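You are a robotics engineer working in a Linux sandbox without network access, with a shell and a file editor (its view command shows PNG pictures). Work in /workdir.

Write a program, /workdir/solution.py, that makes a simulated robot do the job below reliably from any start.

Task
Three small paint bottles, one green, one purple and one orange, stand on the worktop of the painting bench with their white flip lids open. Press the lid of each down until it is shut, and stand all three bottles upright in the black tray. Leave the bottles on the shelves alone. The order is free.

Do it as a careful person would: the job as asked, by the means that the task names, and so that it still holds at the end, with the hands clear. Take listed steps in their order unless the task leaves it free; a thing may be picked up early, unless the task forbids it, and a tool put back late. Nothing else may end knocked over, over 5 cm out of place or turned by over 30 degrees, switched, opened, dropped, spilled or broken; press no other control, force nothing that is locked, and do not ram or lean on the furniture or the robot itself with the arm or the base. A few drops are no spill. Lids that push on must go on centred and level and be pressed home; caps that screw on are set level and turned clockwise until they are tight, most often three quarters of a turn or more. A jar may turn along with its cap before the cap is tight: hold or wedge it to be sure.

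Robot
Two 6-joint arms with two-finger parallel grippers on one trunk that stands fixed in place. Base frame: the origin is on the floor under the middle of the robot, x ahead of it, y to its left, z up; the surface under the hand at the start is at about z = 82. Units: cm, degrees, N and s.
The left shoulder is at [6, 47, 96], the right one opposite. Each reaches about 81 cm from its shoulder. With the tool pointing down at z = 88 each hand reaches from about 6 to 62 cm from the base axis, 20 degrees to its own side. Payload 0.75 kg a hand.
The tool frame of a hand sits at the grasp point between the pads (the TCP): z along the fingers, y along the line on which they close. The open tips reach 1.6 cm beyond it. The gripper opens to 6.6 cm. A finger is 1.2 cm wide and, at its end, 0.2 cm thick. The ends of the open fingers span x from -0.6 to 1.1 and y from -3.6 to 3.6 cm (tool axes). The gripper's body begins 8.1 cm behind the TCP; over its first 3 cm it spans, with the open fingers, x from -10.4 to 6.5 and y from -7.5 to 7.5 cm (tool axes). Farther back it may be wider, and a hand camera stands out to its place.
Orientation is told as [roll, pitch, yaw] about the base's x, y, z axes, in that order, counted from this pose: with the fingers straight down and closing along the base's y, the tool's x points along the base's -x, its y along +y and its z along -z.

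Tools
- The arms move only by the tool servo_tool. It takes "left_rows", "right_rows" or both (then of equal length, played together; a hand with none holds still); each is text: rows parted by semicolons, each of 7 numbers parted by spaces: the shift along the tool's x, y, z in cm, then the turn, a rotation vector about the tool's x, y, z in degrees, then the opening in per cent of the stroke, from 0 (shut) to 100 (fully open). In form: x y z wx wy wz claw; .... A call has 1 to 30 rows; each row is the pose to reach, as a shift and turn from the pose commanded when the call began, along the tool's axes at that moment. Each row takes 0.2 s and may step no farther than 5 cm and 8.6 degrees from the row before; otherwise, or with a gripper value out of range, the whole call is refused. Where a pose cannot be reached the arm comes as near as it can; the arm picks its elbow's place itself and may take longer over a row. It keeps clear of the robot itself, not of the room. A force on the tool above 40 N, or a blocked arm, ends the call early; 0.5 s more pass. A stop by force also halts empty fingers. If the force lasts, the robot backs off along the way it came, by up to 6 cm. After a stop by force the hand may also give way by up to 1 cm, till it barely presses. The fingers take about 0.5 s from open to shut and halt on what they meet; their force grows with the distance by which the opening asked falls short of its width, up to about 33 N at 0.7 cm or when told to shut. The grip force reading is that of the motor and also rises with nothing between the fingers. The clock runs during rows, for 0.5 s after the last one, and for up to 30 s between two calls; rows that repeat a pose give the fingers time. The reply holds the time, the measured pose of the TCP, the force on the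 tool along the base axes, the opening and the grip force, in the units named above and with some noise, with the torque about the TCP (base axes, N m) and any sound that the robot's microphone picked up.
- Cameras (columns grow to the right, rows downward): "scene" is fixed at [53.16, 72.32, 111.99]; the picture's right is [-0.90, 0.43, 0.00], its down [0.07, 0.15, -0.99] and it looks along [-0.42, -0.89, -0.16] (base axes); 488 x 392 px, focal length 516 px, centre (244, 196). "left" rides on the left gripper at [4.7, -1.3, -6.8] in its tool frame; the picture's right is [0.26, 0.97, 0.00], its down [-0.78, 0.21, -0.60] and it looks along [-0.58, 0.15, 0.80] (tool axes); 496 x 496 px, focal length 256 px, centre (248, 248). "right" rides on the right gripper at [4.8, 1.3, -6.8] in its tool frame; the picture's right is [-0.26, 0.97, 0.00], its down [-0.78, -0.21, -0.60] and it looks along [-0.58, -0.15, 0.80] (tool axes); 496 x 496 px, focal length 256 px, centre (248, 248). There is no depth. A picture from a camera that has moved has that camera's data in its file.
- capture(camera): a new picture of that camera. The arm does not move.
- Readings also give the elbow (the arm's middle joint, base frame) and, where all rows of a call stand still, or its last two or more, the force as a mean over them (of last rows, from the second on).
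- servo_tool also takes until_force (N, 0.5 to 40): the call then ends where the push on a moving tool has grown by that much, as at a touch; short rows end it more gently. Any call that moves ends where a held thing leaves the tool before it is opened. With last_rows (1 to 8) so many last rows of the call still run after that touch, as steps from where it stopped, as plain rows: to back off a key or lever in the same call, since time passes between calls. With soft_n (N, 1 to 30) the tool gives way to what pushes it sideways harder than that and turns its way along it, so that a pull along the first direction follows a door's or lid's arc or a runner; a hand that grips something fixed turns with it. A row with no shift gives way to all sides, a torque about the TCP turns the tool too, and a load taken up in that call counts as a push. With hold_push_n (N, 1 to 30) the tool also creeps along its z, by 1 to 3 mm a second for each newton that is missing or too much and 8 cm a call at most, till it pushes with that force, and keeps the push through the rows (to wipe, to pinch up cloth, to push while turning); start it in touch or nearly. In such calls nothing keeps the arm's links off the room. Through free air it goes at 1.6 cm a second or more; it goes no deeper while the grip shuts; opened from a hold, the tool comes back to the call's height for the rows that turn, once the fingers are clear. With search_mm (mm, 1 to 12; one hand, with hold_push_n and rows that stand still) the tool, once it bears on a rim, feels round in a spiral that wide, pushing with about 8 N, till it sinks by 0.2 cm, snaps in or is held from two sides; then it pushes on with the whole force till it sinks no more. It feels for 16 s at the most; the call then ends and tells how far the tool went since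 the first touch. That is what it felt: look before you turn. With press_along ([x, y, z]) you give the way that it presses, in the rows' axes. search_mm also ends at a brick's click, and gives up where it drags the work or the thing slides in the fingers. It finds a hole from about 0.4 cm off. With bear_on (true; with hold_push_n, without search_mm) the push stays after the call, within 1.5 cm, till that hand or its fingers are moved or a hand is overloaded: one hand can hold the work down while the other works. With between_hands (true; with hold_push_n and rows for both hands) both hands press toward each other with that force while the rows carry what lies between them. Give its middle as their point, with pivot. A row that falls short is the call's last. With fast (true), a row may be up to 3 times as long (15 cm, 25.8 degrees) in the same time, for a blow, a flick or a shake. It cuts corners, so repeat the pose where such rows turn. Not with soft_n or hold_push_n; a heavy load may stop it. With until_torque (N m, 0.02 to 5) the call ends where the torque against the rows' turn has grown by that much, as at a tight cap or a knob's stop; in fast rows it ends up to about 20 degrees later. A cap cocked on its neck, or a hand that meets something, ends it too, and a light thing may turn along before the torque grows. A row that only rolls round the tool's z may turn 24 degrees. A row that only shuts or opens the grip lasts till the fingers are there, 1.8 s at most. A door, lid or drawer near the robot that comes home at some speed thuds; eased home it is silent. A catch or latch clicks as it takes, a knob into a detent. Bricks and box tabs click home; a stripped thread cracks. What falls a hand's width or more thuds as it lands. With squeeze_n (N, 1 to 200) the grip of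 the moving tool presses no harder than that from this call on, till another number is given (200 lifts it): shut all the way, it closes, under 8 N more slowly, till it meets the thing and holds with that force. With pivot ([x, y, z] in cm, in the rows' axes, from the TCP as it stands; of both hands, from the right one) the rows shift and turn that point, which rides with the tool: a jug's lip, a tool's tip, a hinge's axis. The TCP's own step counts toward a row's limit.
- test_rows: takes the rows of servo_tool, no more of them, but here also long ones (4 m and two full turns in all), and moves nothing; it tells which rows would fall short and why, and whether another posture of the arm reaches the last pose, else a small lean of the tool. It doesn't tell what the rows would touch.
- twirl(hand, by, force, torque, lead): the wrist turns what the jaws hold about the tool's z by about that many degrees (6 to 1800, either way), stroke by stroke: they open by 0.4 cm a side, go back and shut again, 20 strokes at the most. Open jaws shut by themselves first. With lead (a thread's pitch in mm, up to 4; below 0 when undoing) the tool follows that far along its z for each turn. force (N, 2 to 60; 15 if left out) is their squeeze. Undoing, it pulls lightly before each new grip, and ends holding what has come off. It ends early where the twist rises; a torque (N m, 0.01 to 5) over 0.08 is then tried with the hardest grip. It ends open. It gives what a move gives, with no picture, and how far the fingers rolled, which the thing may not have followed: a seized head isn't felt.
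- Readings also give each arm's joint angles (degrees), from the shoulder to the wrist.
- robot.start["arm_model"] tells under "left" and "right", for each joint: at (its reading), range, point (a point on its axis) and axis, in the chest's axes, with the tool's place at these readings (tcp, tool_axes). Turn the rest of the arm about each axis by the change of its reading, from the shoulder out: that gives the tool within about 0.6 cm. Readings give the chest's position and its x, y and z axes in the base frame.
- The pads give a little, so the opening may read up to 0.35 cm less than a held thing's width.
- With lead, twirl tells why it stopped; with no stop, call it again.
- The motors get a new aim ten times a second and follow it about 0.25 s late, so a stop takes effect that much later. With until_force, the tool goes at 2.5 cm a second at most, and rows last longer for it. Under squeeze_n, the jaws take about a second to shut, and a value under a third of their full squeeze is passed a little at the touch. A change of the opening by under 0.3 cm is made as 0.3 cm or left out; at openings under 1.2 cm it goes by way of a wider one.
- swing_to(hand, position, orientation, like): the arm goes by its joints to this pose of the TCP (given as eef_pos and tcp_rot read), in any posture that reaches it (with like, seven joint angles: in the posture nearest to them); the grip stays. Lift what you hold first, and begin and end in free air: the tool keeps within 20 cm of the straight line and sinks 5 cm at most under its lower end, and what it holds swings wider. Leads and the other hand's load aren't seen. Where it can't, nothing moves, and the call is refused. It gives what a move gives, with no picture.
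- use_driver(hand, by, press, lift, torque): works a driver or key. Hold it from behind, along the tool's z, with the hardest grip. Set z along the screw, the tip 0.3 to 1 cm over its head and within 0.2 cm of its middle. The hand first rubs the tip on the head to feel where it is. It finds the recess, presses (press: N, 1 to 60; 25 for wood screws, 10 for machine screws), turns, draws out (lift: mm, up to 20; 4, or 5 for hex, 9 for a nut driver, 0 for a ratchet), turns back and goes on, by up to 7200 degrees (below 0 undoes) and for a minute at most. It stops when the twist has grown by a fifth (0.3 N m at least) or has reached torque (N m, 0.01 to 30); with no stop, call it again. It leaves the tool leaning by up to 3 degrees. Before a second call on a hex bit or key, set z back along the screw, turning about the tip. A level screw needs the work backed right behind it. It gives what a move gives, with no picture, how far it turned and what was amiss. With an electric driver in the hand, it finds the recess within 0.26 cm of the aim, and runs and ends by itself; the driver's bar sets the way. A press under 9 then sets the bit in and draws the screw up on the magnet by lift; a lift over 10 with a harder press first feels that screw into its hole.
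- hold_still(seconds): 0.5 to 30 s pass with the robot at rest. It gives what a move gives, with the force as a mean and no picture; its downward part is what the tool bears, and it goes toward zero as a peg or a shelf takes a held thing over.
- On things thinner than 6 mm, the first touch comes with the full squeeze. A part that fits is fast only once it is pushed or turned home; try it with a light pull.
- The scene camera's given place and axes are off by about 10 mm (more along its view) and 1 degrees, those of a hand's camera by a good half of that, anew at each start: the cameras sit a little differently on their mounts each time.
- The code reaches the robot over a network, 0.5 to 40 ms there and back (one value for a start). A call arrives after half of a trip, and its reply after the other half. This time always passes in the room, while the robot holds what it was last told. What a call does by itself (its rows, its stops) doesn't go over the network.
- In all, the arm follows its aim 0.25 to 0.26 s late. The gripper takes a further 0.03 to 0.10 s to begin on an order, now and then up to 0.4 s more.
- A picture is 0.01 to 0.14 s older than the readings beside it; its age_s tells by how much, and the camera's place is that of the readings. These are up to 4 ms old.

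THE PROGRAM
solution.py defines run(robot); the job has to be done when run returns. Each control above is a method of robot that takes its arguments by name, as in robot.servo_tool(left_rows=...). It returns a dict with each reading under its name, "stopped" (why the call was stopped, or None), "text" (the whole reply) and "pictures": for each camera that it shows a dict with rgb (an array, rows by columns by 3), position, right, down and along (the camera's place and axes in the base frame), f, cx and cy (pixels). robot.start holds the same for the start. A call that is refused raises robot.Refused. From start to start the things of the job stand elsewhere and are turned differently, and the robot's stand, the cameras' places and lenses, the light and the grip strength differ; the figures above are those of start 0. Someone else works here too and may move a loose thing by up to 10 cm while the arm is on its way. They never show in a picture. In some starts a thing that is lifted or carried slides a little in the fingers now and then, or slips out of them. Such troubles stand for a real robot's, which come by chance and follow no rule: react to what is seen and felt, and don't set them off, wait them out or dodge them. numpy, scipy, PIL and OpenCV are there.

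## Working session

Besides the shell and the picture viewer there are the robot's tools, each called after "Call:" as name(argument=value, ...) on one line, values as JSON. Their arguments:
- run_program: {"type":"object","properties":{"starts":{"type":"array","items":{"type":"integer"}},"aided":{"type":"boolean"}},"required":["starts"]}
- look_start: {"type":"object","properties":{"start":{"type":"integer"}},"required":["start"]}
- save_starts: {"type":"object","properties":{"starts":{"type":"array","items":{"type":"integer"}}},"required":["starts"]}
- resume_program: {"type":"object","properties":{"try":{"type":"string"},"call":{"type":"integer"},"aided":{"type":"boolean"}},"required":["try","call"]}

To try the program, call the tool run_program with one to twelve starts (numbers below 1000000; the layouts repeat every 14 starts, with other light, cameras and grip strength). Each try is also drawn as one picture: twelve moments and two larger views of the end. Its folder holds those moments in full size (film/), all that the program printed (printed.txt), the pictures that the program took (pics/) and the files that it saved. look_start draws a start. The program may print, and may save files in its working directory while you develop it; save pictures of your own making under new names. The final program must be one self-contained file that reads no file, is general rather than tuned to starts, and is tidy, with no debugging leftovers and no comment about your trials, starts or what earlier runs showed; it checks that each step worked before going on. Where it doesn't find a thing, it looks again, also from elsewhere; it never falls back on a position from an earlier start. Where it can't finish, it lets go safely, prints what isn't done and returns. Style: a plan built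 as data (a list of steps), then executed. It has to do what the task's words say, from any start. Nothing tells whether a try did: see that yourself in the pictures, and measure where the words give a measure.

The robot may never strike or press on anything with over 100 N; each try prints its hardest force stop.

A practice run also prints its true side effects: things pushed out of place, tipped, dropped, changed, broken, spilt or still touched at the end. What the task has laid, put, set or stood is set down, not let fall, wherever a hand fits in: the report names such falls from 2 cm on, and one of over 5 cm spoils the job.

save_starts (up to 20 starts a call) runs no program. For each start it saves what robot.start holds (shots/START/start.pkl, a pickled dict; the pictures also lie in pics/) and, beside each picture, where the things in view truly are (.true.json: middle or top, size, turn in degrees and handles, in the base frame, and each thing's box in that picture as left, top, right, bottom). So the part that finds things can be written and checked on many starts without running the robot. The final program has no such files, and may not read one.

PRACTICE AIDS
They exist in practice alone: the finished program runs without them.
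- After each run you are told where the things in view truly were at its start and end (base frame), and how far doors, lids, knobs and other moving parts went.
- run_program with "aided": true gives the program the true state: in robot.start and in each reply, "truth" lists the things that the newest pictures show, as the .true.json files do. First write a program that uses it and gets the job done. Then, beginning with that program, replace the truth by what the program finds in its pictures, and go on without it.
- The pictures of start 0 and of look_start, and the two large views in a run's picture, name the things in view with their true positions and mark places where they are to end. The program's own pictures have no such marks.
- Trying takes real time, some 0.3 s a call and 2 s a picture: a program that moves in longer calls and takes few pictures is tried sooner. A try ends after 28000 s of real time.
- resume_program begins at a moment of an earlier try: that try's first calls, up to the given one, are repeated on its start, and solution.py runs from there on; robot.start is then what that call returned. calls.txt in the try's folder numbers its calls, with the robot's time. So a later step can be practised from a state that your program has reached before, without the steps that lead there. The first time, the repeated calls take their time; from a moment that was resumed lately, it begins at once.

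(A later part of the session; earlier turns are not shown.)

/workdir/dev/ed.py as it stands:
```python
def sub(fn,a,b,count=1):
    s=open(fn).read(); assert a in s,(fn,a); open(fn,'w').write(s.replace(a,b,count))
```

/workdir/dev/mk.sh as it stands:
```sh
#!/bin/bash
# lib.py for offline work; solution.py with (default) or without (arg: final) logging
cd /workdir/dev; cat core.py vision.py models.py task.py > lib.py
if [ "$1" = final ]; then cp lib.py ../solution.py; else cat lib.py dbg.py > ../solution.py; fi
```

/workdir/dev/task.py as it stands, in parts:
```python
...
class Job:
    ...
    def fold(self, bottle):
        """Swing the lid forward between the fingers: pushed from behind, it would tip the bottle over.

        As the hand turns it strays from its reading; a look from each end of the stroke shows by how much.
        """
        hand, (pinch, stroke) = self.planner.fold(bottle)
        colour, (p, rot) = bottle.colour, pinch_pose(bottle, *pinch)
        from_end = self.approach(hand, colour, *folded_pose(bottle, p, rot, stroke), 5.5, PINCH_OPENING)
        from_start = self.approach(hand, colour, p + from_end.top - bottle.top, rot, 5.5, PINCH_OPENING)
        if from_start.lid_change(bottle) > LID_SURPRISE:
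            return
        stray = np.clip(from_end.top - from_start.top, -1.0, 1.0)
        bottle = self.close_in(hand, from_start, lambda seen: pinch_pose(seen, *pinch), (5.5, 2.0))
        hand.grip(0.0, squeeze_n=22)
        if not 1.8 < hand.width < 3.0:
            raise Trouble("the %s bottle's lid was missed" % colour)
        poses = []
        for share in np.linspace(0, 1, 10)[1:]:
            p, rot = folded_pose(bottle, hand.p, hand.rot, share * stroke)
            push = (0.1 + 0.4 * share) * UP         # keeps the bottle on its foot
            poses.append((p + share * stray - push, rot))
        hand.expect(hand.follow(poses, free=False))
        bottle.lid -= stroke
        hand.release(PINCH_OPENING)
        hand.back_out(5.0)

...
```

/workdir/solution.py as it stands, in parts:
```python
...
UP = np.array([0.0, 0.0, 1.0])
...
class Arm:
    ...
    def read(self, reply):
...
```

```bash
cd /workdir/dev; cat core.py; cat dbg.py; cat chk.sh; cat folds.py
```

```text
"""Shut the flip lids of the green, orange and purple paint bottles, and stand the bottles in the black tray.

The things are found with the hands' cameras. For each bottle, the plan (Job.plan) has three steps: make sure that it
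stands, shut its lid, and carry it into the tray. A step that fails makes the hands safe, and the plan is made anew.
Lengths are in cm and angles in degrees, in the base frame.
"""

import collections
import copy
import itertools
import math

import cv2
import numpy as np
from scipy.spatial.transform import Rotation

UP = np.array([0.0, 0.0, 1.0])
TOOL_DOWN = np.diag([-1.0, 1.0, -1.0])
FULL_OPENING = 6.6
TIP = 1.6                       # the fingertips lie this far beyond the TCP


class Trouble(Exception):
    """A step could not be carried out."""


def unit(v):
    return v / np.linalg.norm(v)


def turn(vector):
    """Matrix of a rotation vector given in degrees."""
    return cv2.Rodrigues(np.radians(np.asarray(vector, float)))[0]


def turn_of(matrix):
    return Rotation.from_matrix(matrix).as_rotvec(degrees=True)


def heading(angle):
    return np.array([math.cos(math.radians(angle)), math.sin(math.radians(angle)), 0.0])


def angle_of(v):
    return math.degrees(math.atan2(v[1], v[0]))


def wrap(angle):
    return (angle + 180.0) % 360.0 - 180.0


def tool_axes(yaw, pitch=0.0, roll=0.0):
    return turn([0, 0, yaw]) @ turn([0, pitch, 0]) @ turn([roll, 0, 0]) @ TOOL_DOWN


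def righting(axis, wanted):
    """The shortest turn (a rotation vector) that takes one direction to another."""
    normal = np.cross(axis, wanted)
    return normal / (np.linalg.norm(normal) + 1e-9) * math.degrees(math.atan2(np.linalg.norm(normal), axis @ wanted))


def angle_about(axis, a, b):
    """The angle about an axis that takes a to b."""
    return math.degrees(math.atan2(np.linalg.det([axis, a, b]), a @ b - (a @ axis) * (b @ axis)))


# ---------------------------------------------------------------- the arms

class Kinematics:
    """Forward and closed-form inverse kinematics from the robot's own arm model."""

    JOINTS = [0, 1, 3, 4, 5, 6]

    def __init__(self, model, chest):
        self.home = np.array(model["at"])[self.JOINTS]
        self.limits = np.array(model["range"])[self.JOINTS]
        self.points = np.array(model["point"])[self.JOINTS] + chest
        self.axes = np.array([unit(np.array(model["axis"][j])) for j in self.JOINTS])
        self.tcp = np.array(model["tcp"]) + chest
        self.tool = Rotation.from_matrix(np.array(model["tool_axes"]).T).as_matrix()
        self.shoulder, elbow, wrist = self.points[[1, 2, 4]]
        self.upper, self.fore = np.linalg.norm(elbow - self.shoulder), np.linalg.norm(wrist - elbow)
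        self.hand = self.tool.T @ (self.tcp - wrist)
        self.home_triangle = self.triangle(wrist)

    def triangle(self, wrist):
        """Bearing, elevation of the upper arm and angle at the elbow that put the wrist there."""
        v = wrist - self.shoulder
        a, b, d = self.upper, self.fore, np.linalg.norm(v)
        if not abs(a - b) + 1 < d < a + b:
            return None
        rise = math.asin(v[2] / d) + math.acos((a * a + d * d - b * b) / (2 * a * d))
        return np.degrees([math.atan2(v[1], v[0]), rise, math.acos((a * a + b * b - d * d) / (2 * a * b))])

    def chain(self, q):
        rot, shift, axes, points = np.eye(3), np.zeros(3), [], []
        for axis, point, angle in zip(self.axes, self.points, q - self.home):
            axes.append(rot @ axis)
            points.append(rot @ point + shift)
            step = turn(axis * angle)
            shift = shift + rot @ (point - step @ point)
            rot = rot @ step
        return rot @ self.tcp + shift, rot @ self.tool, np.array(axes), np.array(points)

    def pose(self, q):
        return self.chain(q)[:2]

    def jacobian(self, q):
        p, _, axes, points = self.chain(q)
        return np.vstack([np.cross(axes, p - points).T, axes.T])

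    def solve(self, p, rot, near=None):
        """Joint angles (elbow up) for a pose, or None; the last joint keeps to the turn of 'near'."""
        triangle = self.triangle(p - rot @ self.hand)
        if triangle is None:
            return None
        axes, change = self.axes, np.zeros(6)
        change[:3] = wrap(triangle - self.home_triangle) * [axes[0][2], -1, -1]
        rest = (turn(axes[0] * change[0]) @ turn(axes[1] * (change[1] + change[2]))).T @ rot @ self.tool.T
        last = rest @ axes[5]
        bend = math.degrees(math.acos(np.clip(axes[3] @ last, -1, 1)) - math.acos(axes[3] @ axes[5]))
        change[4] = bend * np.sign(angle_about(axes[4], axes[3], axes[5]))
        bent = turn(axes[4] * change[4])
        change[3] = angle_about(axes[3], bent @ axes[5], last)
        change[5] = angle_about(axes[5], axes[4], (turn(axes[3] * change[3]) @ bent).T @ rest @ axes[4])
        q = self.home + change
        middle = 0.0 if near is None else near[5]
        q[5] = middle + wrap(q[5] - middle)
        return q

    def margin(self, q):
        """Degrees left to the nearest joint limit or singular posture."""
        if q is None:
            return -1.0
        return min((q - self.limits[:, 0]).min(), (self.limits[:, 1] - q).min(), q[4] - 8.0, q[2] - 14.0)


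class Arm:
    """One arm. Each joint trails its command by a friction lag, which is led in every row."""

    def __init__(self, robot, side):
        self.robot, self.side, self.clicks = robot, side, 0
        self.kin = Kinematics(robot.start["arm_model"][side], np.array(robot.start["chest position"]))
        self.read(robot.start)
        self.opening = FULL_OPENING
        self.command = self.neutral_command()

    def read(self, reply):
        self.reply = reply
        self.clicks += "click" in reply.get("text", "")
        self.p = np.array(reply[self.side + "_eef_pos"])
        roll, pitch, yaw = reply[self.side + "_tcp_rot"]
        self.rot = tool_axes(yaw, pitch, roll)
        self.width = reply[self.side + "_gripper_width"]
        angles = np.array(reply[self.side + "_joint angles"])[Kinematics.JOINTS]
        exact = self.kin.solve(self.p, self.rot, angles)
        self.q = angles if exact is None else exact

    def lag_range(self, q):
        """Each joint's lag (reading minus command) when it turns forwards and when it turns back."""
        lever = -self.kin.jacobian(q)[2, 1]
        return (np.array([-0.2, -1.55 + 0.031 * lever, -0.68, -0.15, 0.3, -0.2]),
                np.array([0.2, max(-1.15 + 0.075 * lever, 0.4), 0.15, 0.15, 0.87, 0.2]))

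    def neutral_command(self):
        """The command under which the arm stays where it is, whether it touches something or not."""
        return self.q - np.mean(self.lag_range(self.q), axis=0)

    def follow(self, poses, opening=None, rest=1, free=True, **options):
        """Play a list of poses, then rest for some rows. Returns why it stopped early, or None."""
        if opening is not None:
            self.opening = opening
        q, lag, commands = self.q, self.q - self.command, []
        sure = np.zeros(6)
        for p, rot in poses:
            new = self.kin.solve(p, rot, q)
            if self.kin.margin(new) < 0:
                raise Trouble("a pose is out of the %s arm's reach" % self.side)
            low, high = self.lag_range(new)
            step = new - q
            lag = np.clip(lag - 10 * step, np.minimum(low, np.where(step > 0, low, lag)),
                          np.maximum(high, np.where(step < 0, high, lag)))
            sure = np.where(sure * step >= 0, sure + step, step)
            q = new
            commands.append(q - lag)
        stopped = self.send(commands + [commands[-1]] * rest, **options)
        if free and not stopped:
            self.command = self.command + 0.7 * (np.abs(sure) > 0.4) * (self.q - q)
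        return stopped

    def send(self, commands, **options):
        rows, last = [], self.command
        for command in commands:
            (a, a_rot), (b, b_rot) = self.kin.pose(last), self.kin.pose(command)
            parts = max(1, math.ceil(max(np.linalg.norm(b - a) / 4.5, np.linalg.norm(turn_of(a_rot.T @ b_rot)) / 8.0)))
            rows += [last + (command - last) * (k + 1) / parts for k in range(parts)]
            last = command
        claw = 100 * self.opening / FULL_OPENING
        for first in range(0, len(rows), 22):
            p0, rot0 = self.kin.pose(self.command)
            text = []
            for row in rows[first:first + 22]:
                p, rot = self.kin.pose(row)
                text.append(" ".join("%.3f" % v for v in [*rot0.T @ (p - p0), *turn_of(rot0.T @ rot), claw]))
            self.read(self.robot.servo_tool(**{self.side + "_rows": "; ".join(text)}, **options))
            self.command = row
            if self.reply["stopped"]:
                self.command = self.neutral_command()
                return self.reply["stopped"]
        return None

    def line(self, p, rot, step=2.5):
        """Poses along a straight line; the orientation goes the way that the joints allow."""
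        end = self.kin.solve(p, rot)
        if self.kin.margin(end) < 0:
            raise Trouble("a pose is out of the %s arm's reach" % self.side)
        swing = np.linalg.norm(turn_of(self.rot.T @ rot))
        wide = swing > 60 or abs(end[5] - self.q[5]) > 120
        angle = max(swing, wide * abs(end[5] - self.q[5]))
        count = max(1, math.ceil(max(np.linalg.norm(p - self.p) / step, angle / 7.0)))
        poses = []
        for share in np.arange(1, count + 1) / count:
            between = (self.kin.pose(self.q + share * (end - self.q))[1] if wide
                       else self.rot @ turn(share * turn_of(self.rot.T @ rot)))
            poses.append((self.p + share * (p - self.p), between))
        return poses

    def move(self, p, rot=None, step=2.5, within=None, **options):
        """Go straight to a pose; with 'within' (cm), correct until the readings are that near."""
        rot = self.rot if rot is None else rot
        stopped = self.follow(self.line(p, rot, step), **options)
        for _ in range(3):
            if stopped or within is None or np.linalg.norm(self.p - p) < within:
                break
            stopped = self.follow([(p, rot)], **options)
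        return stopped

    def grip(self, opening, rest=4, **options):
        self.opening = opening
        self.send([self.command] * rest, **options)

    def release(self, opening):
        """Take the push off what is held, so that the hand does not drop, then open the fingers."""
        self.send([self.neutral_command()] * 2)
        self.grip(opening)


import pickle as _pk, functools as _ft, time as _tm
np.set_printoptions(suppress=True,linewidth=200,precision=2)
_out=open('log.txt','w'); _PICS=[]; _S={'truth':None,'t':0,'n':0}
def log(*a):
    _out.write('%6.1f '%_S['t']+' '.join(str(np.round(x,2)) if isinstance(x,(np.ndarray,float,np.floating)) else str(x) for x in a)+'\n'); _out.flush()
def _desc(v):
    if isinstance(v,Fit): return _desc(v.bottle)+' a%.0f e%.0f s%.2f'%v[1:]
    if isinstance(v,Bottle): return '<%s %s h%.0f lid%.0f tilt%.0f%s>'%(v.colour,np.round(v.top,1),angle_of(v.axes[:,0]),v.lid,math.degrees(math.acos(min(1,v.axes[2,2]))),' s%.2f m%.0f'%(v.support,v.merit) if hasattr(v,'merit') else '')
    if isinstance(v,Tray): return '<tray %s %.0f s%.2f>'%(np.round(v.middle,1),angle_of(v.axes[:,0]),getattr(v,'support',0))
    if isinstance(v,Arm): return v.side
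    if isinstance(v,Picture): return 'pic%d'%getattr(v,'n',-1)
    if isinstance(v,np.ndarray) and v.shape==(3,3): return 'R(yaw%.0f lean%.0f)'%(angle_of(-v[:,0]),math.degrees(math.acos(min(1,-v[2,2]))))
    if isinstance(v,(tuple,list)): return '('+' '.join(map(_desc,v[:5]))+')'
    if isinstance(v,(float,np.floating,np.ndarray)): return str(np.round(v,1))
    if callable(v) or isinstance(v,(Job,Bench,Planner)): return ''
    return str(v)
def _truth(p,rad=7):
    s=''
    for t in _S['truth'] or []:
        if ('lid' in t['name'] or 'bottle' in t['name']) and np.hypot(*(np.array(t['centre'][:2])-p[:2]))<rad and t['centre'][2]<105:
            s+=f" lid {t['now']}" if 'lid' in t['name'] else f" btl {t['centre']} tilt {t['tilt']} h {wrap(t['yaw']+90)}"
    return s
def _wrap(owner,name,enter=False):
    get=owner.get if isinstance(owner,dict) else lambda n:getattr(owner,n,None)
    f=get(name)
    if f is None: return
    @_ft.wraps(f)
    def g(*a,**k):
        if enter: log('>>',name,*map(_desc,a))
        t=_tm.process_time()
        try: r=f(*a,**k)
        except Trouble as e: log('!!',name,e); raise
        pics=[x for x in a if isinstance(x,Picture)]
        if pics and isinstance(r,(Bottle,Tray,Fit)) and hasattr(pics[0],'n'): _PICS[pics[0].n]['fits'].append((name,[r.rim()] if isinstance(r,Tray) else (r.bottle if isinstance(r,Fit) else r).parts()))
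        if not enter and name!='fit_tray' and not (name.startswith('find_') and r is None): log('  ',name,*[_desc(x) for x in a if not isinstance(x,list)][:4],'->',_desc(r),'%.1fs'%(_tm.process_time()-t))
        return r
    if isinstance(owner,dict): owner[name]=g
    else: setattr(owner,name,g)
for _n in ('fold','press','carry','pick','set_down','shut_lid','put_in_tray','put_back','recover','stand_up','make_ready','confirm','find_things'): _wrap(Job,_n,True)
for _n in ('search','inspect','inspect_tray'): _wrap(Bench,_n,True)
for _n in ('fold','press','carry','stand_up'): _wrap(Planner,_n)
_wrap(Job,'sight_spot'); _wrap(Bench,'record_tray'); _wrap(Bench,'track')
for _n in ('find_bottle','find_tray','fit_tray'): _wrap(globals(),_n)
_follow=Load.follow
def _follow2(self,picture):
    m=_follow(self,picture); d=self.pose.axes.T@(self.pose.waist()-self.first.waist()); slip=np.array([d[2],np.hypot(*d[:2]),turn_of(self.pose.axes@self.first.axes.T)[1]])
    log('   load pic%d'%picture.n,'slip',slip,'match',m,_desc(self.bottle())); _PICS[picture.n]['fits'].append(('load',self.bottle().parts())); return m
Load.follow=_follow2
_wrap(Hand,'calibrate')
_read=Arm.read
def _read2(self,reply):
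    _read(self,reply); _S['t']=reply['time']; _S['truth']=reply.get('truth'); _S['n']+=1
    heard=[l for l in reply.get('text','').split('\n') if 'heard' in l]
    if self.p[2]<99 or heard or reply.get('stopped'): log('      .',self.side[0],self.p,reply[self.side+'_tcp_rot'],'w',self.width,'f',reply[self.side+'_contact_force'],_truth(self.p),*heard,reply.get('stopped') or '')
Arm.read=_read2
_shot=Hand.shot
def _shot2(self):
    r=self.robot.capture(camera=self.side); pic=r['pictures'][self.side]
    _PICS.append(dict(side=self.side,pic=pic,p=self.p.copy(),rot=self.rot.copy(),width=self.width,q=self.q.copy(),truth=r.get('truth'),corr=self.correction.copy(),fits=[],t=_S['t']))
    return pic
Hand.shot=_shot2
_picture=Hand.picture
def _picture2(self,**k):
    P=_picture(self,**k); P.n=len(_PICS)-1; return P
Hand.picture=_picture2
_run=run
def run(robot):
    try: _run(robot)
    finally: _pk.dump(_PICS,open('pics.pkl','wb'))
#!/bin/bash
# short report of a run with logs
cd /workdir/dev; python folds.py $1 | awk '{ if ($0 !~ /tilt [0-4]>0/) print }' | cut -c1-150; python carries.py $1 | sed -E 's/ \[[^]]*\]//g' | cut -c1-200; python jumps.py $1 | awk 'NF>1'; grep -H '!!' ../runs/$1*/log.txt | grep 'put_in\|shut_lid\|make_ready\|confirm\|find_th' | sed 's/.*runs.//;s/.log.txt//'
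import sys,glob,re
import numpy as np
def near(l,p):
    best=None
    for m in re.finditer(r'(?:lid (\S+) )?btl \[(.*?)\] tilt (\d+)',l):
        c=np.array(eval(m[2])); d=np.hypot(*(c[:2]-p[:2]))
        if best is None or d<best[0]: best=(d,m[1],c,int(m[3]))
    return best
for d in sorted(glob.glob('/workdir/runs/%s*'%sys.argv[1])):
    L=open(d+'/log.txt').read().split('\n')
    for i,l in enumerate(L):
        if '>> fold' in l:
            j=i+1
            while j<len(L) and '>>' not in L[j]: j+=1
            blk=L[i:j]; held=[n for n,x in enumerate(blk) if re.search(r' w 2\.[2-6]',x)]
            p=np.array(re.search(r'\[(.*?)\]',l)[1].split(),float)
            s=d.split('/')[-1][4:]+' '+l.split('<')[1][:3]+' '+re.sub(' +',' ',blk[1].split('->')[-1].rsplit(')',1)[0])
            if held and near(blk[held[0]],p):
                a,b,c=near(blk[held[0]],p),near(blk[held[1]],p),near(blk[held[-1]+1],p); tr=[np.array(re.search(r'-> <\w+ \[(.*?)\]',x)[1].split(),float) for x in blk if 'track' in x]; s+=' stray %s'%np.round(tr[0]-tr[1],1)
                s+=' lid %s>%s>%s tilt %d>%d up %.1f shift %.1f'%(a[1],b[1],c[1],b[3],c[3],b[2][2]-a[2][2],np.hypot(*(c[2]-a[2])[:2]))
                s+=' fz %.0f'%(eval(re.search(r'f (\[.*?\])',blk[held[1]])[1])[2]-eval(re.search(r'f (\[.*?\])',blk[held[-1]+1])[1])[2])
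            print(s)
```

```bash
cd /workdir/dev; cp task.py old/task_030.py; python3 - <<'E'
from ed import sub
sub('task.py','push = (0.1 + 0.4 * share) * UP','push = (0.4 + 0.8 * share) * UP')
E
./mk.sh; python3 -c "import ast;ast.parse(open('/workdir/solution.py').read())"; grep -n "push =" ../solution.py
```

```text
1376:            push = (0.4 + 0.8 * share) * UP         # keeps the bottle on its foot
```

Call:
run_program(starts=[209,212,213,214,215,216,217,218], aided=true)

```text
start 209: the program ran to its end; ended at 399 s after 228 calls; force stops 0; side effects: none; picture: runs/034_start209/film.png
truly, at the start (base frame, cm): flip lid middle [49.9, 13.8, 92.4], turned to 100.0 degrees (shut 0.0, open 150.0); settled paint bottle middle [49.4, 15.6, 86.5], turned -164.0 degrees; block tray top [30.6, -5.8, 82.4], turned 87.0 degrees; flip lid middle [33.6, -19.8, 92.4], turned to 100.0 degrees (shut 0.0, open 150.0); settled paint bottle middle [31.8, -20.4, 86.5], turned -73.0 degrees; flip lid middle [29.5, 30.8, 92.4], turned to 100.0 degrees (shut 0.0, open 150.0); settled paint bottle middle [29.8, 28.9, 86.5], turned 9.0 degrees; soil block tray middle [30.6, -5.8, 83.2], turned 87.0 degrees; yellow paint jar middle [57.0, 27.5, 84.6], turned -90.0 degrees; red paint jar middle [57.0, 35.0, 84.6], turned -90.0 degrees; blue paint jar middle [57.0, 20.0, 84.6], turned -90.0 degrees; medium clay pot middle [59.5, -16.0, 87.3], turned 148.0 degrees; wide paint brush middle [53.8, 3.7, 83.1], turned 0.0 degrees; wide paint brush middle [56.5, 3.5, 83.1], turned 0.0 degrees; wide paint brush middle [59.2, 3.3, 83.1], turned 0.0 degrees; ceramic brush rest middle [58.0, 4.5, 82.3], turned -90.0 degrees
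truly, at the end (base frame, cm): flip lid middle [28.0, -5.2, 92.0], turned to -0.0 degrees (shut 0.0, open 150.0); settled paint bottle middle [28.0, -5.2, 86.9], turned 165.0 degrees; block tray top [30.6, -5.8, 82.4], turned 87.0 degrees; flip lid middle [33.2, -12.4, 92.0], turned to -0.0 degrees (shut 0.0, open 150.0); settled paint bottle middle [33.2, -12.4, 86.9], turned -101.0 degrees; flip lid middle [34.2, 0.7, 92.0], turned to -0.0 degrees (shut 0.0, open 150.0); settled paint bottle middle [34.2, 0.7, 86.9], turned -43.0 degrees; river pebble middle [57.0, -41.9, 83.1], turned 104.0 degrees; copper plant tag middle [55.5, -52.0, 82.1], turned -84.0 degrees; red paint jar middle [57.0, 35.0, 84.6], turned -90.0 degrees; yellow paint jar middle [57.0, 27.5, 84.6], turned -90.0 degrees; copper plant tag middle [55.5, -61.0, 82.1], turned -88.0 degrees; banded clay pot middle [61.0, -30.0, 87.3], turned -91.0 degrees; tags and pebbles drawer middle [43.4, -45.3, 69.7], slid to 0.0 (shut 0.0, open 33.0); blue paint jar middle [57.0, 20.0, 84.6], turned -90.0 degrees
truly, parts that move: flip lid turns from 0 (shut) to 150 (open) degrees: 100 at the start, 100 to 100 on the way, 100 at the end; flip lid turns from 0 (shut) to 150 (open) degrees: 100 at the start, -0 to 100.1 on the way, -0 at the end; flip lid turns from 0 (shut) to 150 (open) degrees: 100 at the start, 100 to 100 on the way, 100 at the end; tags and pebbles drawer slides from 0 (shut) to 330 (open) mm: 0 at the start, 0 to 0 on the way, 0 at the end; flip lid turns from 0 (shut) to 150 (open) degrees: 70.8 at the start, 70.8 to 70.8 on the way, 70.8 at the end; flip lid turns from 0 (shut) to 150 (open) degrees: 71.6 at the start, 71.6 to 71.6 on the way, 71.6 at the end; flip lid turns from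 0 (shut) to 150 (open) degrees: 71.7 at the start, -0 to 71.7 on the way, -0 at the end; flip lid turns from 0 (shut) to 150 (open) degrees: 38.2 at the start, 38.2 to 38.2 on the way, 38.2 at the end

start 212: the program ran to its end; ended at 412 s after 242 calls; force stops 0; side effects: none; picture: runs/034_start212/film.png
truly, at the start (base frame, cm): flip lid middle [44.5, 26.8, 92.4], turned to 100.0 degrees (shut 0.0, open 150.0); settled paint bottle middle [44.3, 24.9, 86.5], turned -7.0 degrees; block tray top [37.7, -4.1, 82.4], turned 96.0 degrees; flip lid middle [45.1, -39.8, 92.4], turned to 100.0 degrees (shut 0.0, open 150.0); settled paint bottle middle [43.8, -41.2, 86.5], turned -41.0 degrees; flip lid middle [35.9, 14.6, 92.4], turned to 100.0 degrees (shut 0.0, open 150.0); settled paint bottle middle [35.7, 12.7, 86.5], turned -6.0 degrees; soil block tray middle [37.7, -4.1, 83.2], turned 96.0 degrees; medium clay pot middle [59.5, -16.0, 87.3], turned 147.0 degrees; banded clay pot middle [61.0, -30.0, 87.3], turned -91.0 degrees; wooden name board middle [57.5, 74.0, 82.4], turned -87.0 degrees; brushes drawer middle [43.4, 65.3, 69.7], slid to 0.0 (shut 0.0, open 33.0); wide paint brush middle [53.8, 3.7, 83.1], turned 0.0 degrees; wide paint brush middle [56.5, 3.5, 83.1], turned 0.0 degrees; small clay saucer middle [59.5, 89.0, 83.1], turned 173.0 degrees; wide paint brush middle [59.2, 3.3, 83.1], turned 0.0 degrees
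truly, at the end (base frame, cm): flip lid middle [34.7, 2.5, 92.0], turned to -0.0 degrees (shut 0.0, open 150.0); settled paint bottle middle [34.8, 2.5, 86.9], turned -37.0 degrees; block tray top [37.7, -4.1, 82.4], turned 96.0 degrees; flip lid middle [38.7, -10.7, 92.0], turned to -0.0 degrees (shut 0.0, open 150.0); settled paint bottle middle [38.7, -10.7, 86.9], turned -1.0 degrees; flip lid middle [40.4, -2.4, 92.0], turned to -0.0 degrees (shut 0.0, open 150.0); settled paint bottle middle [40.5, -2.4, 86.9], turned -17.0 degrees; river pebble middle [57.0, -41.9, 83.1], turned 104.0 degrees; copper plant tag middle [55.5, -52.0, 82.1], turned -84.0 degrees; red paint jar middle [57.0, 35.0, 84.6], turned -90.0 degrees; copper plant tag middle [55.5, -61.0, 82.1], turned -88.0 degrees; yellow paint jar middle [57.0, 27.5, 84.6], turned -90.0 degrees; banded clay pot middle [61.0, -30.0, 87.3], turned -91.0 degrees; tags and pebbles drawer middle [43.4, -45.3, 69.7], slid to 0.0 (shut 0.0, open 33.0); blue paint jar middle [57.0, 20.0, 84.6], turned -90.0 degrees
truly, parts that move: flip lid turns from 0 (shut) to 150 (open) degrees: 100 at the start, 100 to 100 on the way, 100 at the end; flip lid turns from 0 (shut) to 150 (open) degrees: 100 at the start, 100 to 100 on the way, 100 at the end; flip lid turns from 0 (shut) to 150 (open) degrees: 100 at the start, 100 to 100 on the way, 100 at the end; brushes drawer slides from 0 (shut) to 330 (open) mm: 0 at the start, 0 to 0 on the way, 0 at the end; tags and pebbles drawer slides from 0 (shut) to 330 (open) mm: 0 at the start, 0 to 0 on the way, 0 at the end; markers drawer slides from 0 (shut) to 330 (open) mm: 0 at the start, 0 to 0 on the way, 0 at the end; flip lid turns from 0 (shut) to 150 (open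) degrees: 99.9 at the start, 99.9 to 99.9 on the way, 99.9 at the end; flip lid turns from 0 (shut) to 150 (open) degrees: 72.6 at the start, 72.6 to 72.6 on the way, 72.6 at the end

start 213: the program ran to its end; ended at 424 s after 243 calls; force stops 0; side effects: none; picture: runs/034_start213/film.png
truly, at the start (base frame, cm): flip lid middle [43.1, 7.0, 92.4], turned to 100.0 degrees (shut 0.0, open 150.0); settled paint bottle middle [44.2, 8.6, 86.5], turned 145.0 degrees; block tray top [37.7, -12.5, 82.4], turned 67.0 degrees; flip lid middle [50.9, -33.1, 92.4], turned to 100.0 degrees (shut 0.0, open 150.0); settled paint bottle middle [49.2, -34.0, 86.5], turned -61.0 degrees; flip lid middle [36.0, 26.1, 92.4], turned to 100.0 degrees (shut 0.0, open 150.0); settled paint bottle middle [35.0, 27.7, 86.5], turned -148.0 degrees; soil block tray middle [37.7, -12.5, 83.2], turned 67.0 degrees; wide paint brush middle [53.8, 3.7, 83.1], turned 0.0 degrees; blue paint jar middle [57.0, 20.0, 84.6], turned -90.0 degrees; wide paint brush middle [56.5, 3.5, 83.1], turned 0.0 degrees; yellow paint jar middle [57.0, 27.5, 84.6], turned -90.0 degrees; ceramic brush rest middle [58.0, 4.5, 82.3], turned -90.0 degrees; wide paint brush middle [59.2, 3.3, 83.1], turned 0.0 degrees; markers drawer middle [43.4, 10.0, 69.7], slid to 0.0 (shut 0.0, open 33.0); red paint jar middle [57.0, 35.0, 84.6], turned -90.0 degrees
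truly, at the end (base frame, cm): flip lid middle [36.2, -10.9, 92.0], turned to -0.0 degrees (shut 0.0, open 150.0); settled paint bottle middle [36.1, -10.9, 86.9], turned 126.0 degrees; block tray top [37.7, -12.5, 82.4], turned 67.0 degrees; flip lid middle [37.4, -19.1, 92.0], turned to -0.0 degrees (shut 0.0, open 150.0); settled paint bottle middle [37.4, -19.1, 86.9], turned -1.0 degrees; flip lid middle [43.1, -7.2, 92.0], turned to -0.0 degrees (shut 0.0, open 150.0); settled paint bottle middle [43.1, -7.2, 86.9], turned 131.0 degrees; river pebble middle [57.0, -41.9, 83.1], turned 104.0 degrees; copper plant tag middle [55.5, -52.0, 82.1], turned -84.0 degrees; copper plant tag middle [55.5, -61.0, 82.1], turned -88.0 degrees; yellow paint jar middle [57.0, 27.5, 84.6], turned -90.0 degrees; banded clay pot middle [61.0, -30.0, 87.3], turned -91.0 degrees; tags and pebbles drawer middle [43.4, -45.3, 69.7], slid to 0.0 (shut 0.0, open 33.0); soil block tray middle [37.7, -12.5, 83.2], turned 67.0 degrees; blue paint jar middle [57.0, 20.0, 84.6], turned -90.0 degrees
truly, parts that move: flip lid turns from 0 (shut) to 150 (open) degrees: 100 at the start, 100 to 100 on the way, 100 at the end; flip lid turns from 0 (shut) to 150 (open) degrees: 100 at the start, 100 to 100 on the way, 100 at the end; flip lid turns from 0 (shut) to 150 (open) degrees: 100 at the start, 100 to 100 on the way, 100 at the end; markers drawer slides from 0 (shut) to 330 (open) mm: 0 at the start, 0 to 0 on the way, 0 at the end; tags and pebbles drawer slides from 0 (shut) to 330 (open) mm: 0 at the start, 0 to 0 on the way, 0 at the end; banding wheel speed dial turns from 0 (shut) to 140 (open) degrees: 0 at the start, 0 to 0 on the way, 0 at the end; flip lid turns from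 0 (shut) to 150 (open) degrees: 99.9 at the start, 99.9 to 99.9 on the way, 99.9 at the end; flip lid turns from 0 (shut) to 150 (open) degrees: 71.9 at the start, 71.9 to 71.9 on the way, 71.9 at the end

start 214: the program ran to its end; ended at 408 s after 225 calls; force stops 0; side effects: none; picture: runs/034_start214/film.png
truly, at the start (base frame, cm): flip lid middle [42.8, 7.8, 92.4], turned to 100.0 degrees (shut 0.0, open 150.0); settled paint bottle middle [43.3, 6.0, 86.5], turned 16.0 degrees; block tray top [35.8, -14.9, 82.4], turned -117.0 degrees; flip lid middle [50.1, -41.9, 92.4], turned to 100.0 degrees (shut 0.0, open 150.0); settled paint bottle middle [49.9, -40.0, 86.5], turned -173.0 degrees; flip lid middle [37.4, 15.4, 92.4], turned to 100.0 degrees (shut 0.0, open 150.0); settled paint bottle middle [36.9, 13.5, 86.5], turned -14.0 degrees; soil block tray middle [35.8, -14.9, 83.2], turned -117.0 degrees; wooden name board middle [57.5, 69.0, 82.4], turned -87.0 degrees; medium clay pot middle [59.5, -21.0, 87.3], turned 147.0 degrees; banded clay pot middle [61.0, -35.0, 87.3], turned -91.0 degrees; small clay saucer middle [59.5, 84.0, 83.1], turned 173.0 degrees; paint shaker door middle [72.0, 76.4, 98.5], turned to 0.0 degrees (shut 0.0, open 105.0); wide paint brush middle [53.8, -1.3, 83.1], turned 0.0 degrees; paint shaker start button middle [72.4, 71.5, 86.2], slid to -0.0 (shut 0.0, open 0.4); wide paint brush middle [56.5, -1.5, 83.1], turned 0.0 degrees
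truly, at the end (base frame, cm): flip lid middle [38.3, -14.8, 92.0], turned to -0.0 degrees (shut 0.0, open 150.0); settled paint bottle middle [38.3, -14.8, 86.9], turned 22.0 degrees; block tray top [35.8, -14.9, 82.4], turned -117.0 degrees; flip lid middle [30.0, -18.8, 92.0], turned to -0.0 degrees (shut 0.0, open 150.0); settled paint bottle middle [30.0, -18.9, 86.9], turned 163.0 degrees; flip lid middle [36.0, -7.9, 92.0], turned to -0.0 degrees (shut 0.0, open 150.0); settled paint bottle middle [36.0, -7.9, 86.9], turned -27.0 degrees; river pebble middle [57.0, -46.9, 83.1], turned 104.0 degrees; copper plant tag middle [55.5, -57.0, 82.1], turned -84.0 degrees; banded clay pot middle [61.0, -35.0, 87.3], turned -91.0 degrees; red paint jar middle [57.0, 30.0, 84.6], turned -90.0 degrees; soil block tray middle [35.8, -14.9, 83.2], turned -117.0 degrees; tags and pebbles drawer middle [43.4, -50.3, 69.7], slid to 0.0 (shut 0.0, open 33.0); copper plant tag middle [55.5, -66.0, 82.1], turned -88.0 degrees; yellow paint jar middle [57.0, 22.5, 84.6], turned -90.0 degrees; medium clay pot middle [59.5, -21.0, 87.3], turned 147.0 degrees
truly, parts that move: flip lid turns from 0 (shut) to 150 (open) degrees: 100 at the start, 100 to 100 on the way, 100 at the end; flip lid turns from 0 (shut) to 150 (open) degrees: 100 at the start, 100 to 100 on the way, 100 at the end; flip lid turns from 0 (shut) to 150 (open) degrees: 100 at the start, 100 to 100.2 on the way, 100.2 at the end; paint shaker door turns from 0 (shut) to 105 (open) degrees: 0 at the start, 0 to 0 on the way, 0 at the end; paint shaker start button slides from 0 (shut) to 4 (open) mm: -0 at the start, -0 to -0 on the way, -0 at the end; tags and pebbles drawer slides from 0 (shut) to 330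 (open) mm: 0 at the start, 0 to 0 on the way, 0 at the end; brushes drawer slides from 0 (shut) to 330 (open) mm: 0 at the start, 0 to 0 on the way, 0 at the end; dryer switch turns from 0 (shut) to 44 (open) degrees: -0 at the start, -0 to -0 on the way, -0 at the end

start 215: the program ran to its end; ended at 390 s after 220 calls; force stops 0; side effects: none; picture: runs/034_start215/film.png
truly, at the start (base frame, cm): flip lid middle [46.4, 36.2, 92.4], turned to 100.0 degrees (shut 0.0, open 150.0); settled paint bottle middle [46.8, 34.3, 86.5], turned 11.0 degrees; block tray top [36.0, -5.4, 82.4], turned 58.0 degrees; flip lid middle [29.3, -25.0, 92.4], turned to 100.0 degrees (shut 0.0, open 150.0); settled paint bottle middle [31.0, -24.1, 86.5], turned 117.0 degrees; flip lid middle [46.1, 21.1, 92.4], turned to 100.0 degrees (shut 0.0, open 150.0); settled paint bottle middle [44.9, 22.6, 86.5], turned -140.0 degrees; soil block tray middle [36.0, -5.4, 83.2], turned 58.0 degrees; medium clay pot middle [59.5, -11.0, 87.3], turned 147.0 degrees; wide paint brush middle [53.8, 8.7, 83.1], turned 0.0 degrees; wide paint brush middle [56.5, 8.5, 83.1], turned 0.0 degrees; wide paint brush middle [59.2, 8.3, 83.1], turned 0.0 degrees; ceramic brush rest middle [58.0, 9.5, 82.3], turned -90.0 degrees; banded clay pot middle [61.0, -25.0, 87.3], turned -91.0 degrees; blue paint jar middle [57.0, 25.0, 84.6], turned -90.0 degrees; wide paint brush middle [61.9, 8.1, 83.1], turned 0.0 degrees
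truly, at the end (base frame, cm): flip lid middle [41.7, -1.4, 92.0], turned to -0.0 degrees (shut 0.0, open 150.0); settled paint bottle middle [41.7, -1.4, 86.9], turned -38.0 degrees; block tray top [36.0, -5.4, 82.4], turned 58.0 degrees; settled paint bottle middle [34.4, -11.9, 86.9], turned 122.0 degrees; flip lid middle [33.9, -3.7, 92.0], turned to -0.0 degrees (shut 0.0, open 150.0); settled paint bottle middle [33.9, -3.7, 86.9], turned -168.0 degrees; red paint jar middle [57.0, 40.0, 84.6], turned -90.0 degrees; copper plant tag middle [55.5, -47.0, 82.1], turned -84.0 degrees; river pebble middle [57.0, -36.9, 83.1], turned 104.0 degrees; copper plant tag middle [55.5, -56.0, 82.1], turned -88.0 degrees; yellow paint jar middle [57.0, 32.5, 84.6], turned -90.0 degrees; blue paint jar middle [57.0, 25.0, 84.6], turned -90.0 degrees; tags and pebbles drawer middle [43.4, -40.3, 69.7], slid to 0.0 (shut 0.0, open 33.0); banded clay pot middle [61.0, -25.0, 87.3], turned -91.0 degrees; painted pebble middle [57.0, -68.1, 83.1], turned 131.0 degrees
truly, parts that move: flip lid turns from 0 (shut) to 150 (open) degrees: 100 at the start, 74.4 to 100 on the way, 74.4 at the end; flip lid turns from 0 (shut) to 150 (open) degrees: 100 at the start, 100 to 100 on the way, 100 at the end; flip lid turns from 0 (shut) to 150 (open) degrees: 100 at the start, 71.2 to 100 on the way, 71.2 at the end; tags and pebbles drawer slides from 0 (shut) to 330 (open) mm: 0 at the start, 0 to 0 on the way, 0 at the end; flip lid turns from 0 (shut) to 150 (open) degrees: 100.1 at the start, 51.9 to 100.1 on the way, 51.9 at the end; flip lid turns from 0 (shut) to 150 (open) degrees: 53.1 at the start, 53.1 to 53.1 on the way, 53.1 at the end; flip lid turns from 0 (shut)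 to 150 (open) degrees: 51.9 at the start, 51.9 to 51.9 on the way, 51.9 at the end; flip lid turns from 0 (shut) to 150 (open) degrees: 52 at the start, 52 to 52 on the way, 52 at the end

start 216: the program ran to its end; ended at 385 s after 222 calls; force stops 0; side effects: none; picture: runs/034_start216/film.png
truly, at the start (base frame, cm): flip lid middle [36.4, 24.4, 92.4], turned to 100.0 degrees (shut 0.0, open 150.0); settled paint bottle middle [36.4, 26.3, 86.5], turned 179.0 degrees; block tray top [37.5, -12.1, 82.4], turned 85.0 degrees; flip lid middle [45.4, -40.1, 92.4], turned to 100.0 degrees (shut 0.0, open 150.0); settled paint bottle middle [47.3, -39.8, 86.5], turned 100.0 degrees; flip lid middle [31.1, 5.3, 92.4], turned to 100.0 degrees (shut 0.0, open 150.0); settled paint bottle middle [29.4, 4.5, 86.5], turned -64.0 degrees; soil block tray middle [37.5, -12.1, 83.2], turned 85.0 degrees; medium clay pot middle [59.5, -16.0, 87.3], turned 148.0 degrees; banded clay pot middle [61.0, -30.0, 87.3], turned -91.0 degrees; wide paint brush middle [53.8, 3.7, 83.1], turned 0.0 degrees; dryer switch middle [71.7, -19.2, 112.1], turned to -0.0 degrees (shut 0.0, open 44.0); wide paint brush middle [56.5, 3.5, 83.1], turned 0.0 degrees; river pebble middle [57.0, -41.9, 83.1], turned 104.0 degrees; ceramic brush rest middle [58.0, 4.5, 82.3], turned -90.0 degrees; wide paint brush middle [59.2, 3.3, 83.1], turned 0.0 degrees
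truly, at the end (base frame, cm): flip lid middle [35.1, -5.7, 92.0], turned to -0.0 degrees (shut 0.0, open 150.0); settled paint bottle middle [35.1, -5.7, 86.9], turned 151.0 degrees; block tray top [37.5, -12.1, 82.4], turned 85.0 degrees; flip lid middle [34.1, -18.1, 92.0], turned to -0.0 degrees (shut 0.0, open 150.0); settled paint bottle middle [34.1, -18.1, 86.9], turned -152.0 degrees; flip lid middle [40.0, -12.2, 92.0], turned to -0.0 degrees (shut 0.0, open 150.0); settled paint bottle middle [40.1, -12.2, 86.9], turned -84.0 degrees; river pebble middle [57.0, -41.9, 83.1], turned 104.0 degrees; copper plant tag middle [55.5, -52.0, 82.1], turned -84.0 degrees; red paint jar middle [57.0, 35.0, 84.6], turned -90.0 degrees; copper plant tag middle [55.5, -61.0, 82.1], turned -88.0 degrees; yellow paint jar middle [57.0, 27.5, 84.6], turned -90.0 degrees; banded clay pot middle [61.0, -30.0, 87.3], turned -91.0 degrees; tags and pebbles drawer middle [43.4, -45.3, 69.7], slid to 0.0 (shut 0.0, open 33.0); soil block tray middle [37.5, -12.1, 83.2], turned 85.0 degrees; blue paint jar middle [57.0, 20.0, 84.6], turned -90.0 degrees
truly, parts that move: flip lid turns from 0 (shut) to 150 (open) degrees: 100 at the start, -0 to 100 on the way, -0 at the end; flip lid turns from 0 (shut) to 150 (open) degrees: 100 at the start, 100 to 100 on the way, 100 at the end; flip lid turns from 0 (shut) to 150 (open) degrees: 100 at the start, 100 to 100 on the way, 100 at the end; dryer switch turns from 0 (shut) to 44 (open) degrees: -0 at the start, -0 to -0 on the way, -0 at the end; tags and pebbles drawer slides from 0 (shut) to 330 (open) mm: 0 at the start, 0 to 0 on the way, 0 at the end; markers drawer slides from 0 (shut) to 330 (open) mm: 0 at the start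, 0 to 0 on the way, 0 at the end; flip lid turns from 0 (shut) to 150 (open) degrees: 100 at the start, 70.2 to 100 on the way, 70.2 at the end; flip lid turns from 0 (shut) to 150 (open) degrees: 70.3 at the start, 70.1 to 70.3 on the way, 70.1 at the end

start 217: the program ran to its end; ended at 755 s after 476 calls; force stops 0; side effects: none; picture: runs/034_start217/film.png
truly, at the start (base frame, cm): flip lid middle [38.3, 27.8, 92.4], turned to 100.0 degrees (shut 0.0, open 150.0); settled paint bottle middle [39.8, 29.0, 86.5], turned 129.0 degrees; block tray top [31.5, 0.5, 82.4], turned -118.0 degrees; flip lid middle [36.4, -20.0, 92.4], turned to 100.0 degrees (shut 0.0, open 150.0); settled paint bottle middle [38.2, -19.3, 86.5], turned 112.0 degrees; flip lid middle [28.4, 24.9, 92.4], turned to 100.0 degrees (shut 0.0, open 150.0); settled paint bottle middle [30.3, 25.2, 86.5], turned 98.0 degrees; soil block tray middle [31.5, 0.5, 83.2], turned -118.0 degrees; wide paint brush middle [48.8, 8.7, 83.1], turned 0.0 degrees; medium clay pot middle [54.5, -11.0, 87.3], turned 148.0 degrees; blue paint jar middle [52.0, 25.0, 84.6], turned -90.0 degrees; wide paint brush middle [51.5, 8.5, 83.1], turned 0.0 degrees; yellow paint jar middle [52.0, 32.5, 84.6], turned -90.0 degrees; wide paint brush middle [54.2, 8.3, 83.1], turned 0.0 degrees; ceramic brush rest middle [53.0, 9.5, 82.3], turned -90.0 degrees; red paint jar middle [52.0, 40.0, 84.6], turned -90.0 degrees
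truly, at the end (base frame, cm): flip lid middle [28.8, 1.7, 92.0], turned to -0.0 degrees (shut 0.0, open 150.0); settled paint bottle middle [28.8, 1.7, 86.9], turned 99.0 degrees; block tray top [31.5, 0.5, 82.4], turned -117.0 degrees; flip lid middle [30.8, -6.8, 92.0], turned to -0.0 degrees (shut 0.0, open 150.0); settled paint bottle middle [30.8, -6.8, 86.9], turned 130.0 degrees; flip lid middle [36.5, 5.2, 92.0], turned to -0.0 degrees (shut 0.0, open 150.0); settled paint bottle middle [36.5, 5.2, 86.9], turned 57.0 degrees; copper plant tag middle [50.5, -47.0, 82.1], turned -84.0 degrees; yellow paint jar middle [52.0, 32.5, 84.6], turned -90.0 degrees; river pebble middle [52.0, -36.9, 83.1], turned 104.0 degrees; copper plant tag middle [50.5, -56.0, 82.1], turned -88.0 degrees; blue paint jar middle [52.0, 25.0, 84.6], turned -90.0 degrees; banded clay pot middle [56.0, -25.0, 87.3], turned -91.0 degrees; painted pebble middle [52.1, -68.1, 83.1], turned 131.0 degrees
truly, parts that move: flip lid turns from 0 (shut) to 150 (open) degrees: 100 at the start, 100 to 100 on the way, 100 at the end; flip lid turns from 0 (shut) to 150 (open) degrees: 100 at the start, 100 to 100 on the way, 100 at the end; flip lid turns from 0 (shut) to 150 (open) degrees: 100 at the start, 100 to 100 on the way, 100 at the end; dryer switch turns from 0 (shut) to 44 (open) degrees: -0 at the start, -0 to -0 on the way, -0 at the end; flip lid turns from 0 (shut) to 150 (open) degrees: 100.4 at the start, 64.4 to 100.4 on the way, 64.4 at the end; flip lid turns from 0 (shut) to 150 (open) degrees: 63.8 at the start, 63.8 to 63.8 on the way, 63.8 at the end; flip lid turns from 0 (shut) to 150 (open) degrees: 64.5 at the start, 64.5 to 64.5 on the way, 64.5 at the end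; flip lid turns from 0 (shut) to 150 (open) degrees: 64.3 at the start, 64.3 to 64.3 on the way, 64.3 at the end
shut_lid: the green bottle's lid is not shut
shut_lid: the green bottle's lid is not shut

start 218: the program ran to its end; ended at 713 s after 420 calls; force stops 0; side effects: none; picture: runs/034_start218/film.png
truly, at the start (base frame, cm): flip lid middle [41.4, 17.3, 92.4], turned to 100.0 degrees (shut 0.0, open 150.0); settled paint bottle middle [40.8, 15.5, 86.5], turned -17.0 degrees; block tray top [35.4, -3.0, 82.4], turned 137.0 degrees; flip lid middle [43.0, -23.1, 92.4], turned to 100.0 degrees (shut 0.0, open 150.0); settled paint bottle middle [44.3, -24.5, 86.5], turned 43.0 degrees; flip lid middle [34.7, 29.6, 92.4], turned to 100.0 degrees (shut 0.0, open 150.0); settled paint bottle middle [36.2, 28.4, 86.5], turned 50.0 degrees; soil block tray middle [35.4, -3.0, 83.2], turned 137.0 degrees; yellow paint jar middle [57.0, 27.5, 84.6], turned -90.0 degrees; blue paint jar middle [57.0, 20.0, 84.6], turned -90.0 degrees; red paint jar middle [57.0, 35.0, 84.6], turned -90.0 degrees; wide paint brush middle [53.8, 3.7, 83.1], turned 0.0 degrees; wide paint brush middle [56.5, 3.5, 83.1], turned 0.0 degrees; ceramic brush rest middle [58.0, 4.5, 82.3], turned -90.0 degrees; wide paint brush middle [59.2, 3.3, 83.1], turned 0.0 degrees; banding wheel speed dial middle [68.5, 11.5, 86.3], turned to 0.0 degrees (shut 0.0, open 140.0)
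truly, at the end (base frame, cm): flip lid middle [36.5, -1.7, 92.0], turned to -0.0 degrees (shut 0.0, open 150.0); settled paint bottle middle [36.5, -1.7, 86.9], turned -32.0 degrees; block tray top [35.4, -3.0, 82.4], turned 137.0 degrees; flip lid middle [29.9, 1.8, 92.0], turned to -0.0 degrees (shut 0.0, open 150.0); settled paint bottle middle [29.9, 1.8, 86.9], turned 66.0 degrees; flip lid middle [42.5, -5.4, 92.0], turned to -0.0 degrees (shut 0.0, open 150.0); settled paint bottle middle [42.5, -5.3, 86.9], turned 16.0 degrees; river pebble middle [57.0, -41.9, 83.1], turned 104.0 degrees; copper plant tag middle [55.5, -52.0, 82.1], turned -84.0 degrees; red paint jar middle [57.0, 35.0, 84.6], turned -90.0 degrees; copper plant tag middle [55.5, -61.0, 82.1], turned -88.0 degrees; banded clay pot middle [61.0, -30.0, 87.3], turned -91.0 degrees; yellow paint jar middle [57.0, 27.5, 84.6], turned -90.0 degrees; tags and pebbles drawer middle [43.4, -45.3, 69.7], slid to 0.0 (shut 0.0, open 33.0)
truly, parts that move: flip lid turns from 0 (shut) to 150 (open) degrees: 100 at the start, 100 to 100 on the way, 100 at the end; flip lid turns from 0 (shut) to 150 (open) degrees: 100 at the start, 100 to 101.3 on the way, 101.3 at the end; flip lid turns from 0 (shut) to 150 (open) degrees: 100 at the start, 66.3 to 100 on the way, 66.3 at the end; banding wheel speed dial turns from 0 (shut) to 140 (open) degrees: 0 at the start, 0 to 0 on the way, 0 at the end; markers drawer slides from 0 (shut) to 330 (open) mm: 0 at the start, 0 to 0 on the way, 0 at the end; tags and pebbles drawer slides from 0 (shut) to 330 (open) mm: 0 at the start, 0 to 0 on the way, 0 at the end; dryer switch turns from 0 (shut) to 44 (open) degrees: -0 at the start, -0 to -0 on the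 way, -0 at the end; flip lid turns from 0 (shut) to 150 (open) degrees: 100 at the start, 100 to 100 on the way, 100 at the end
shut_lid: the purple bottle's lid is not shut
```

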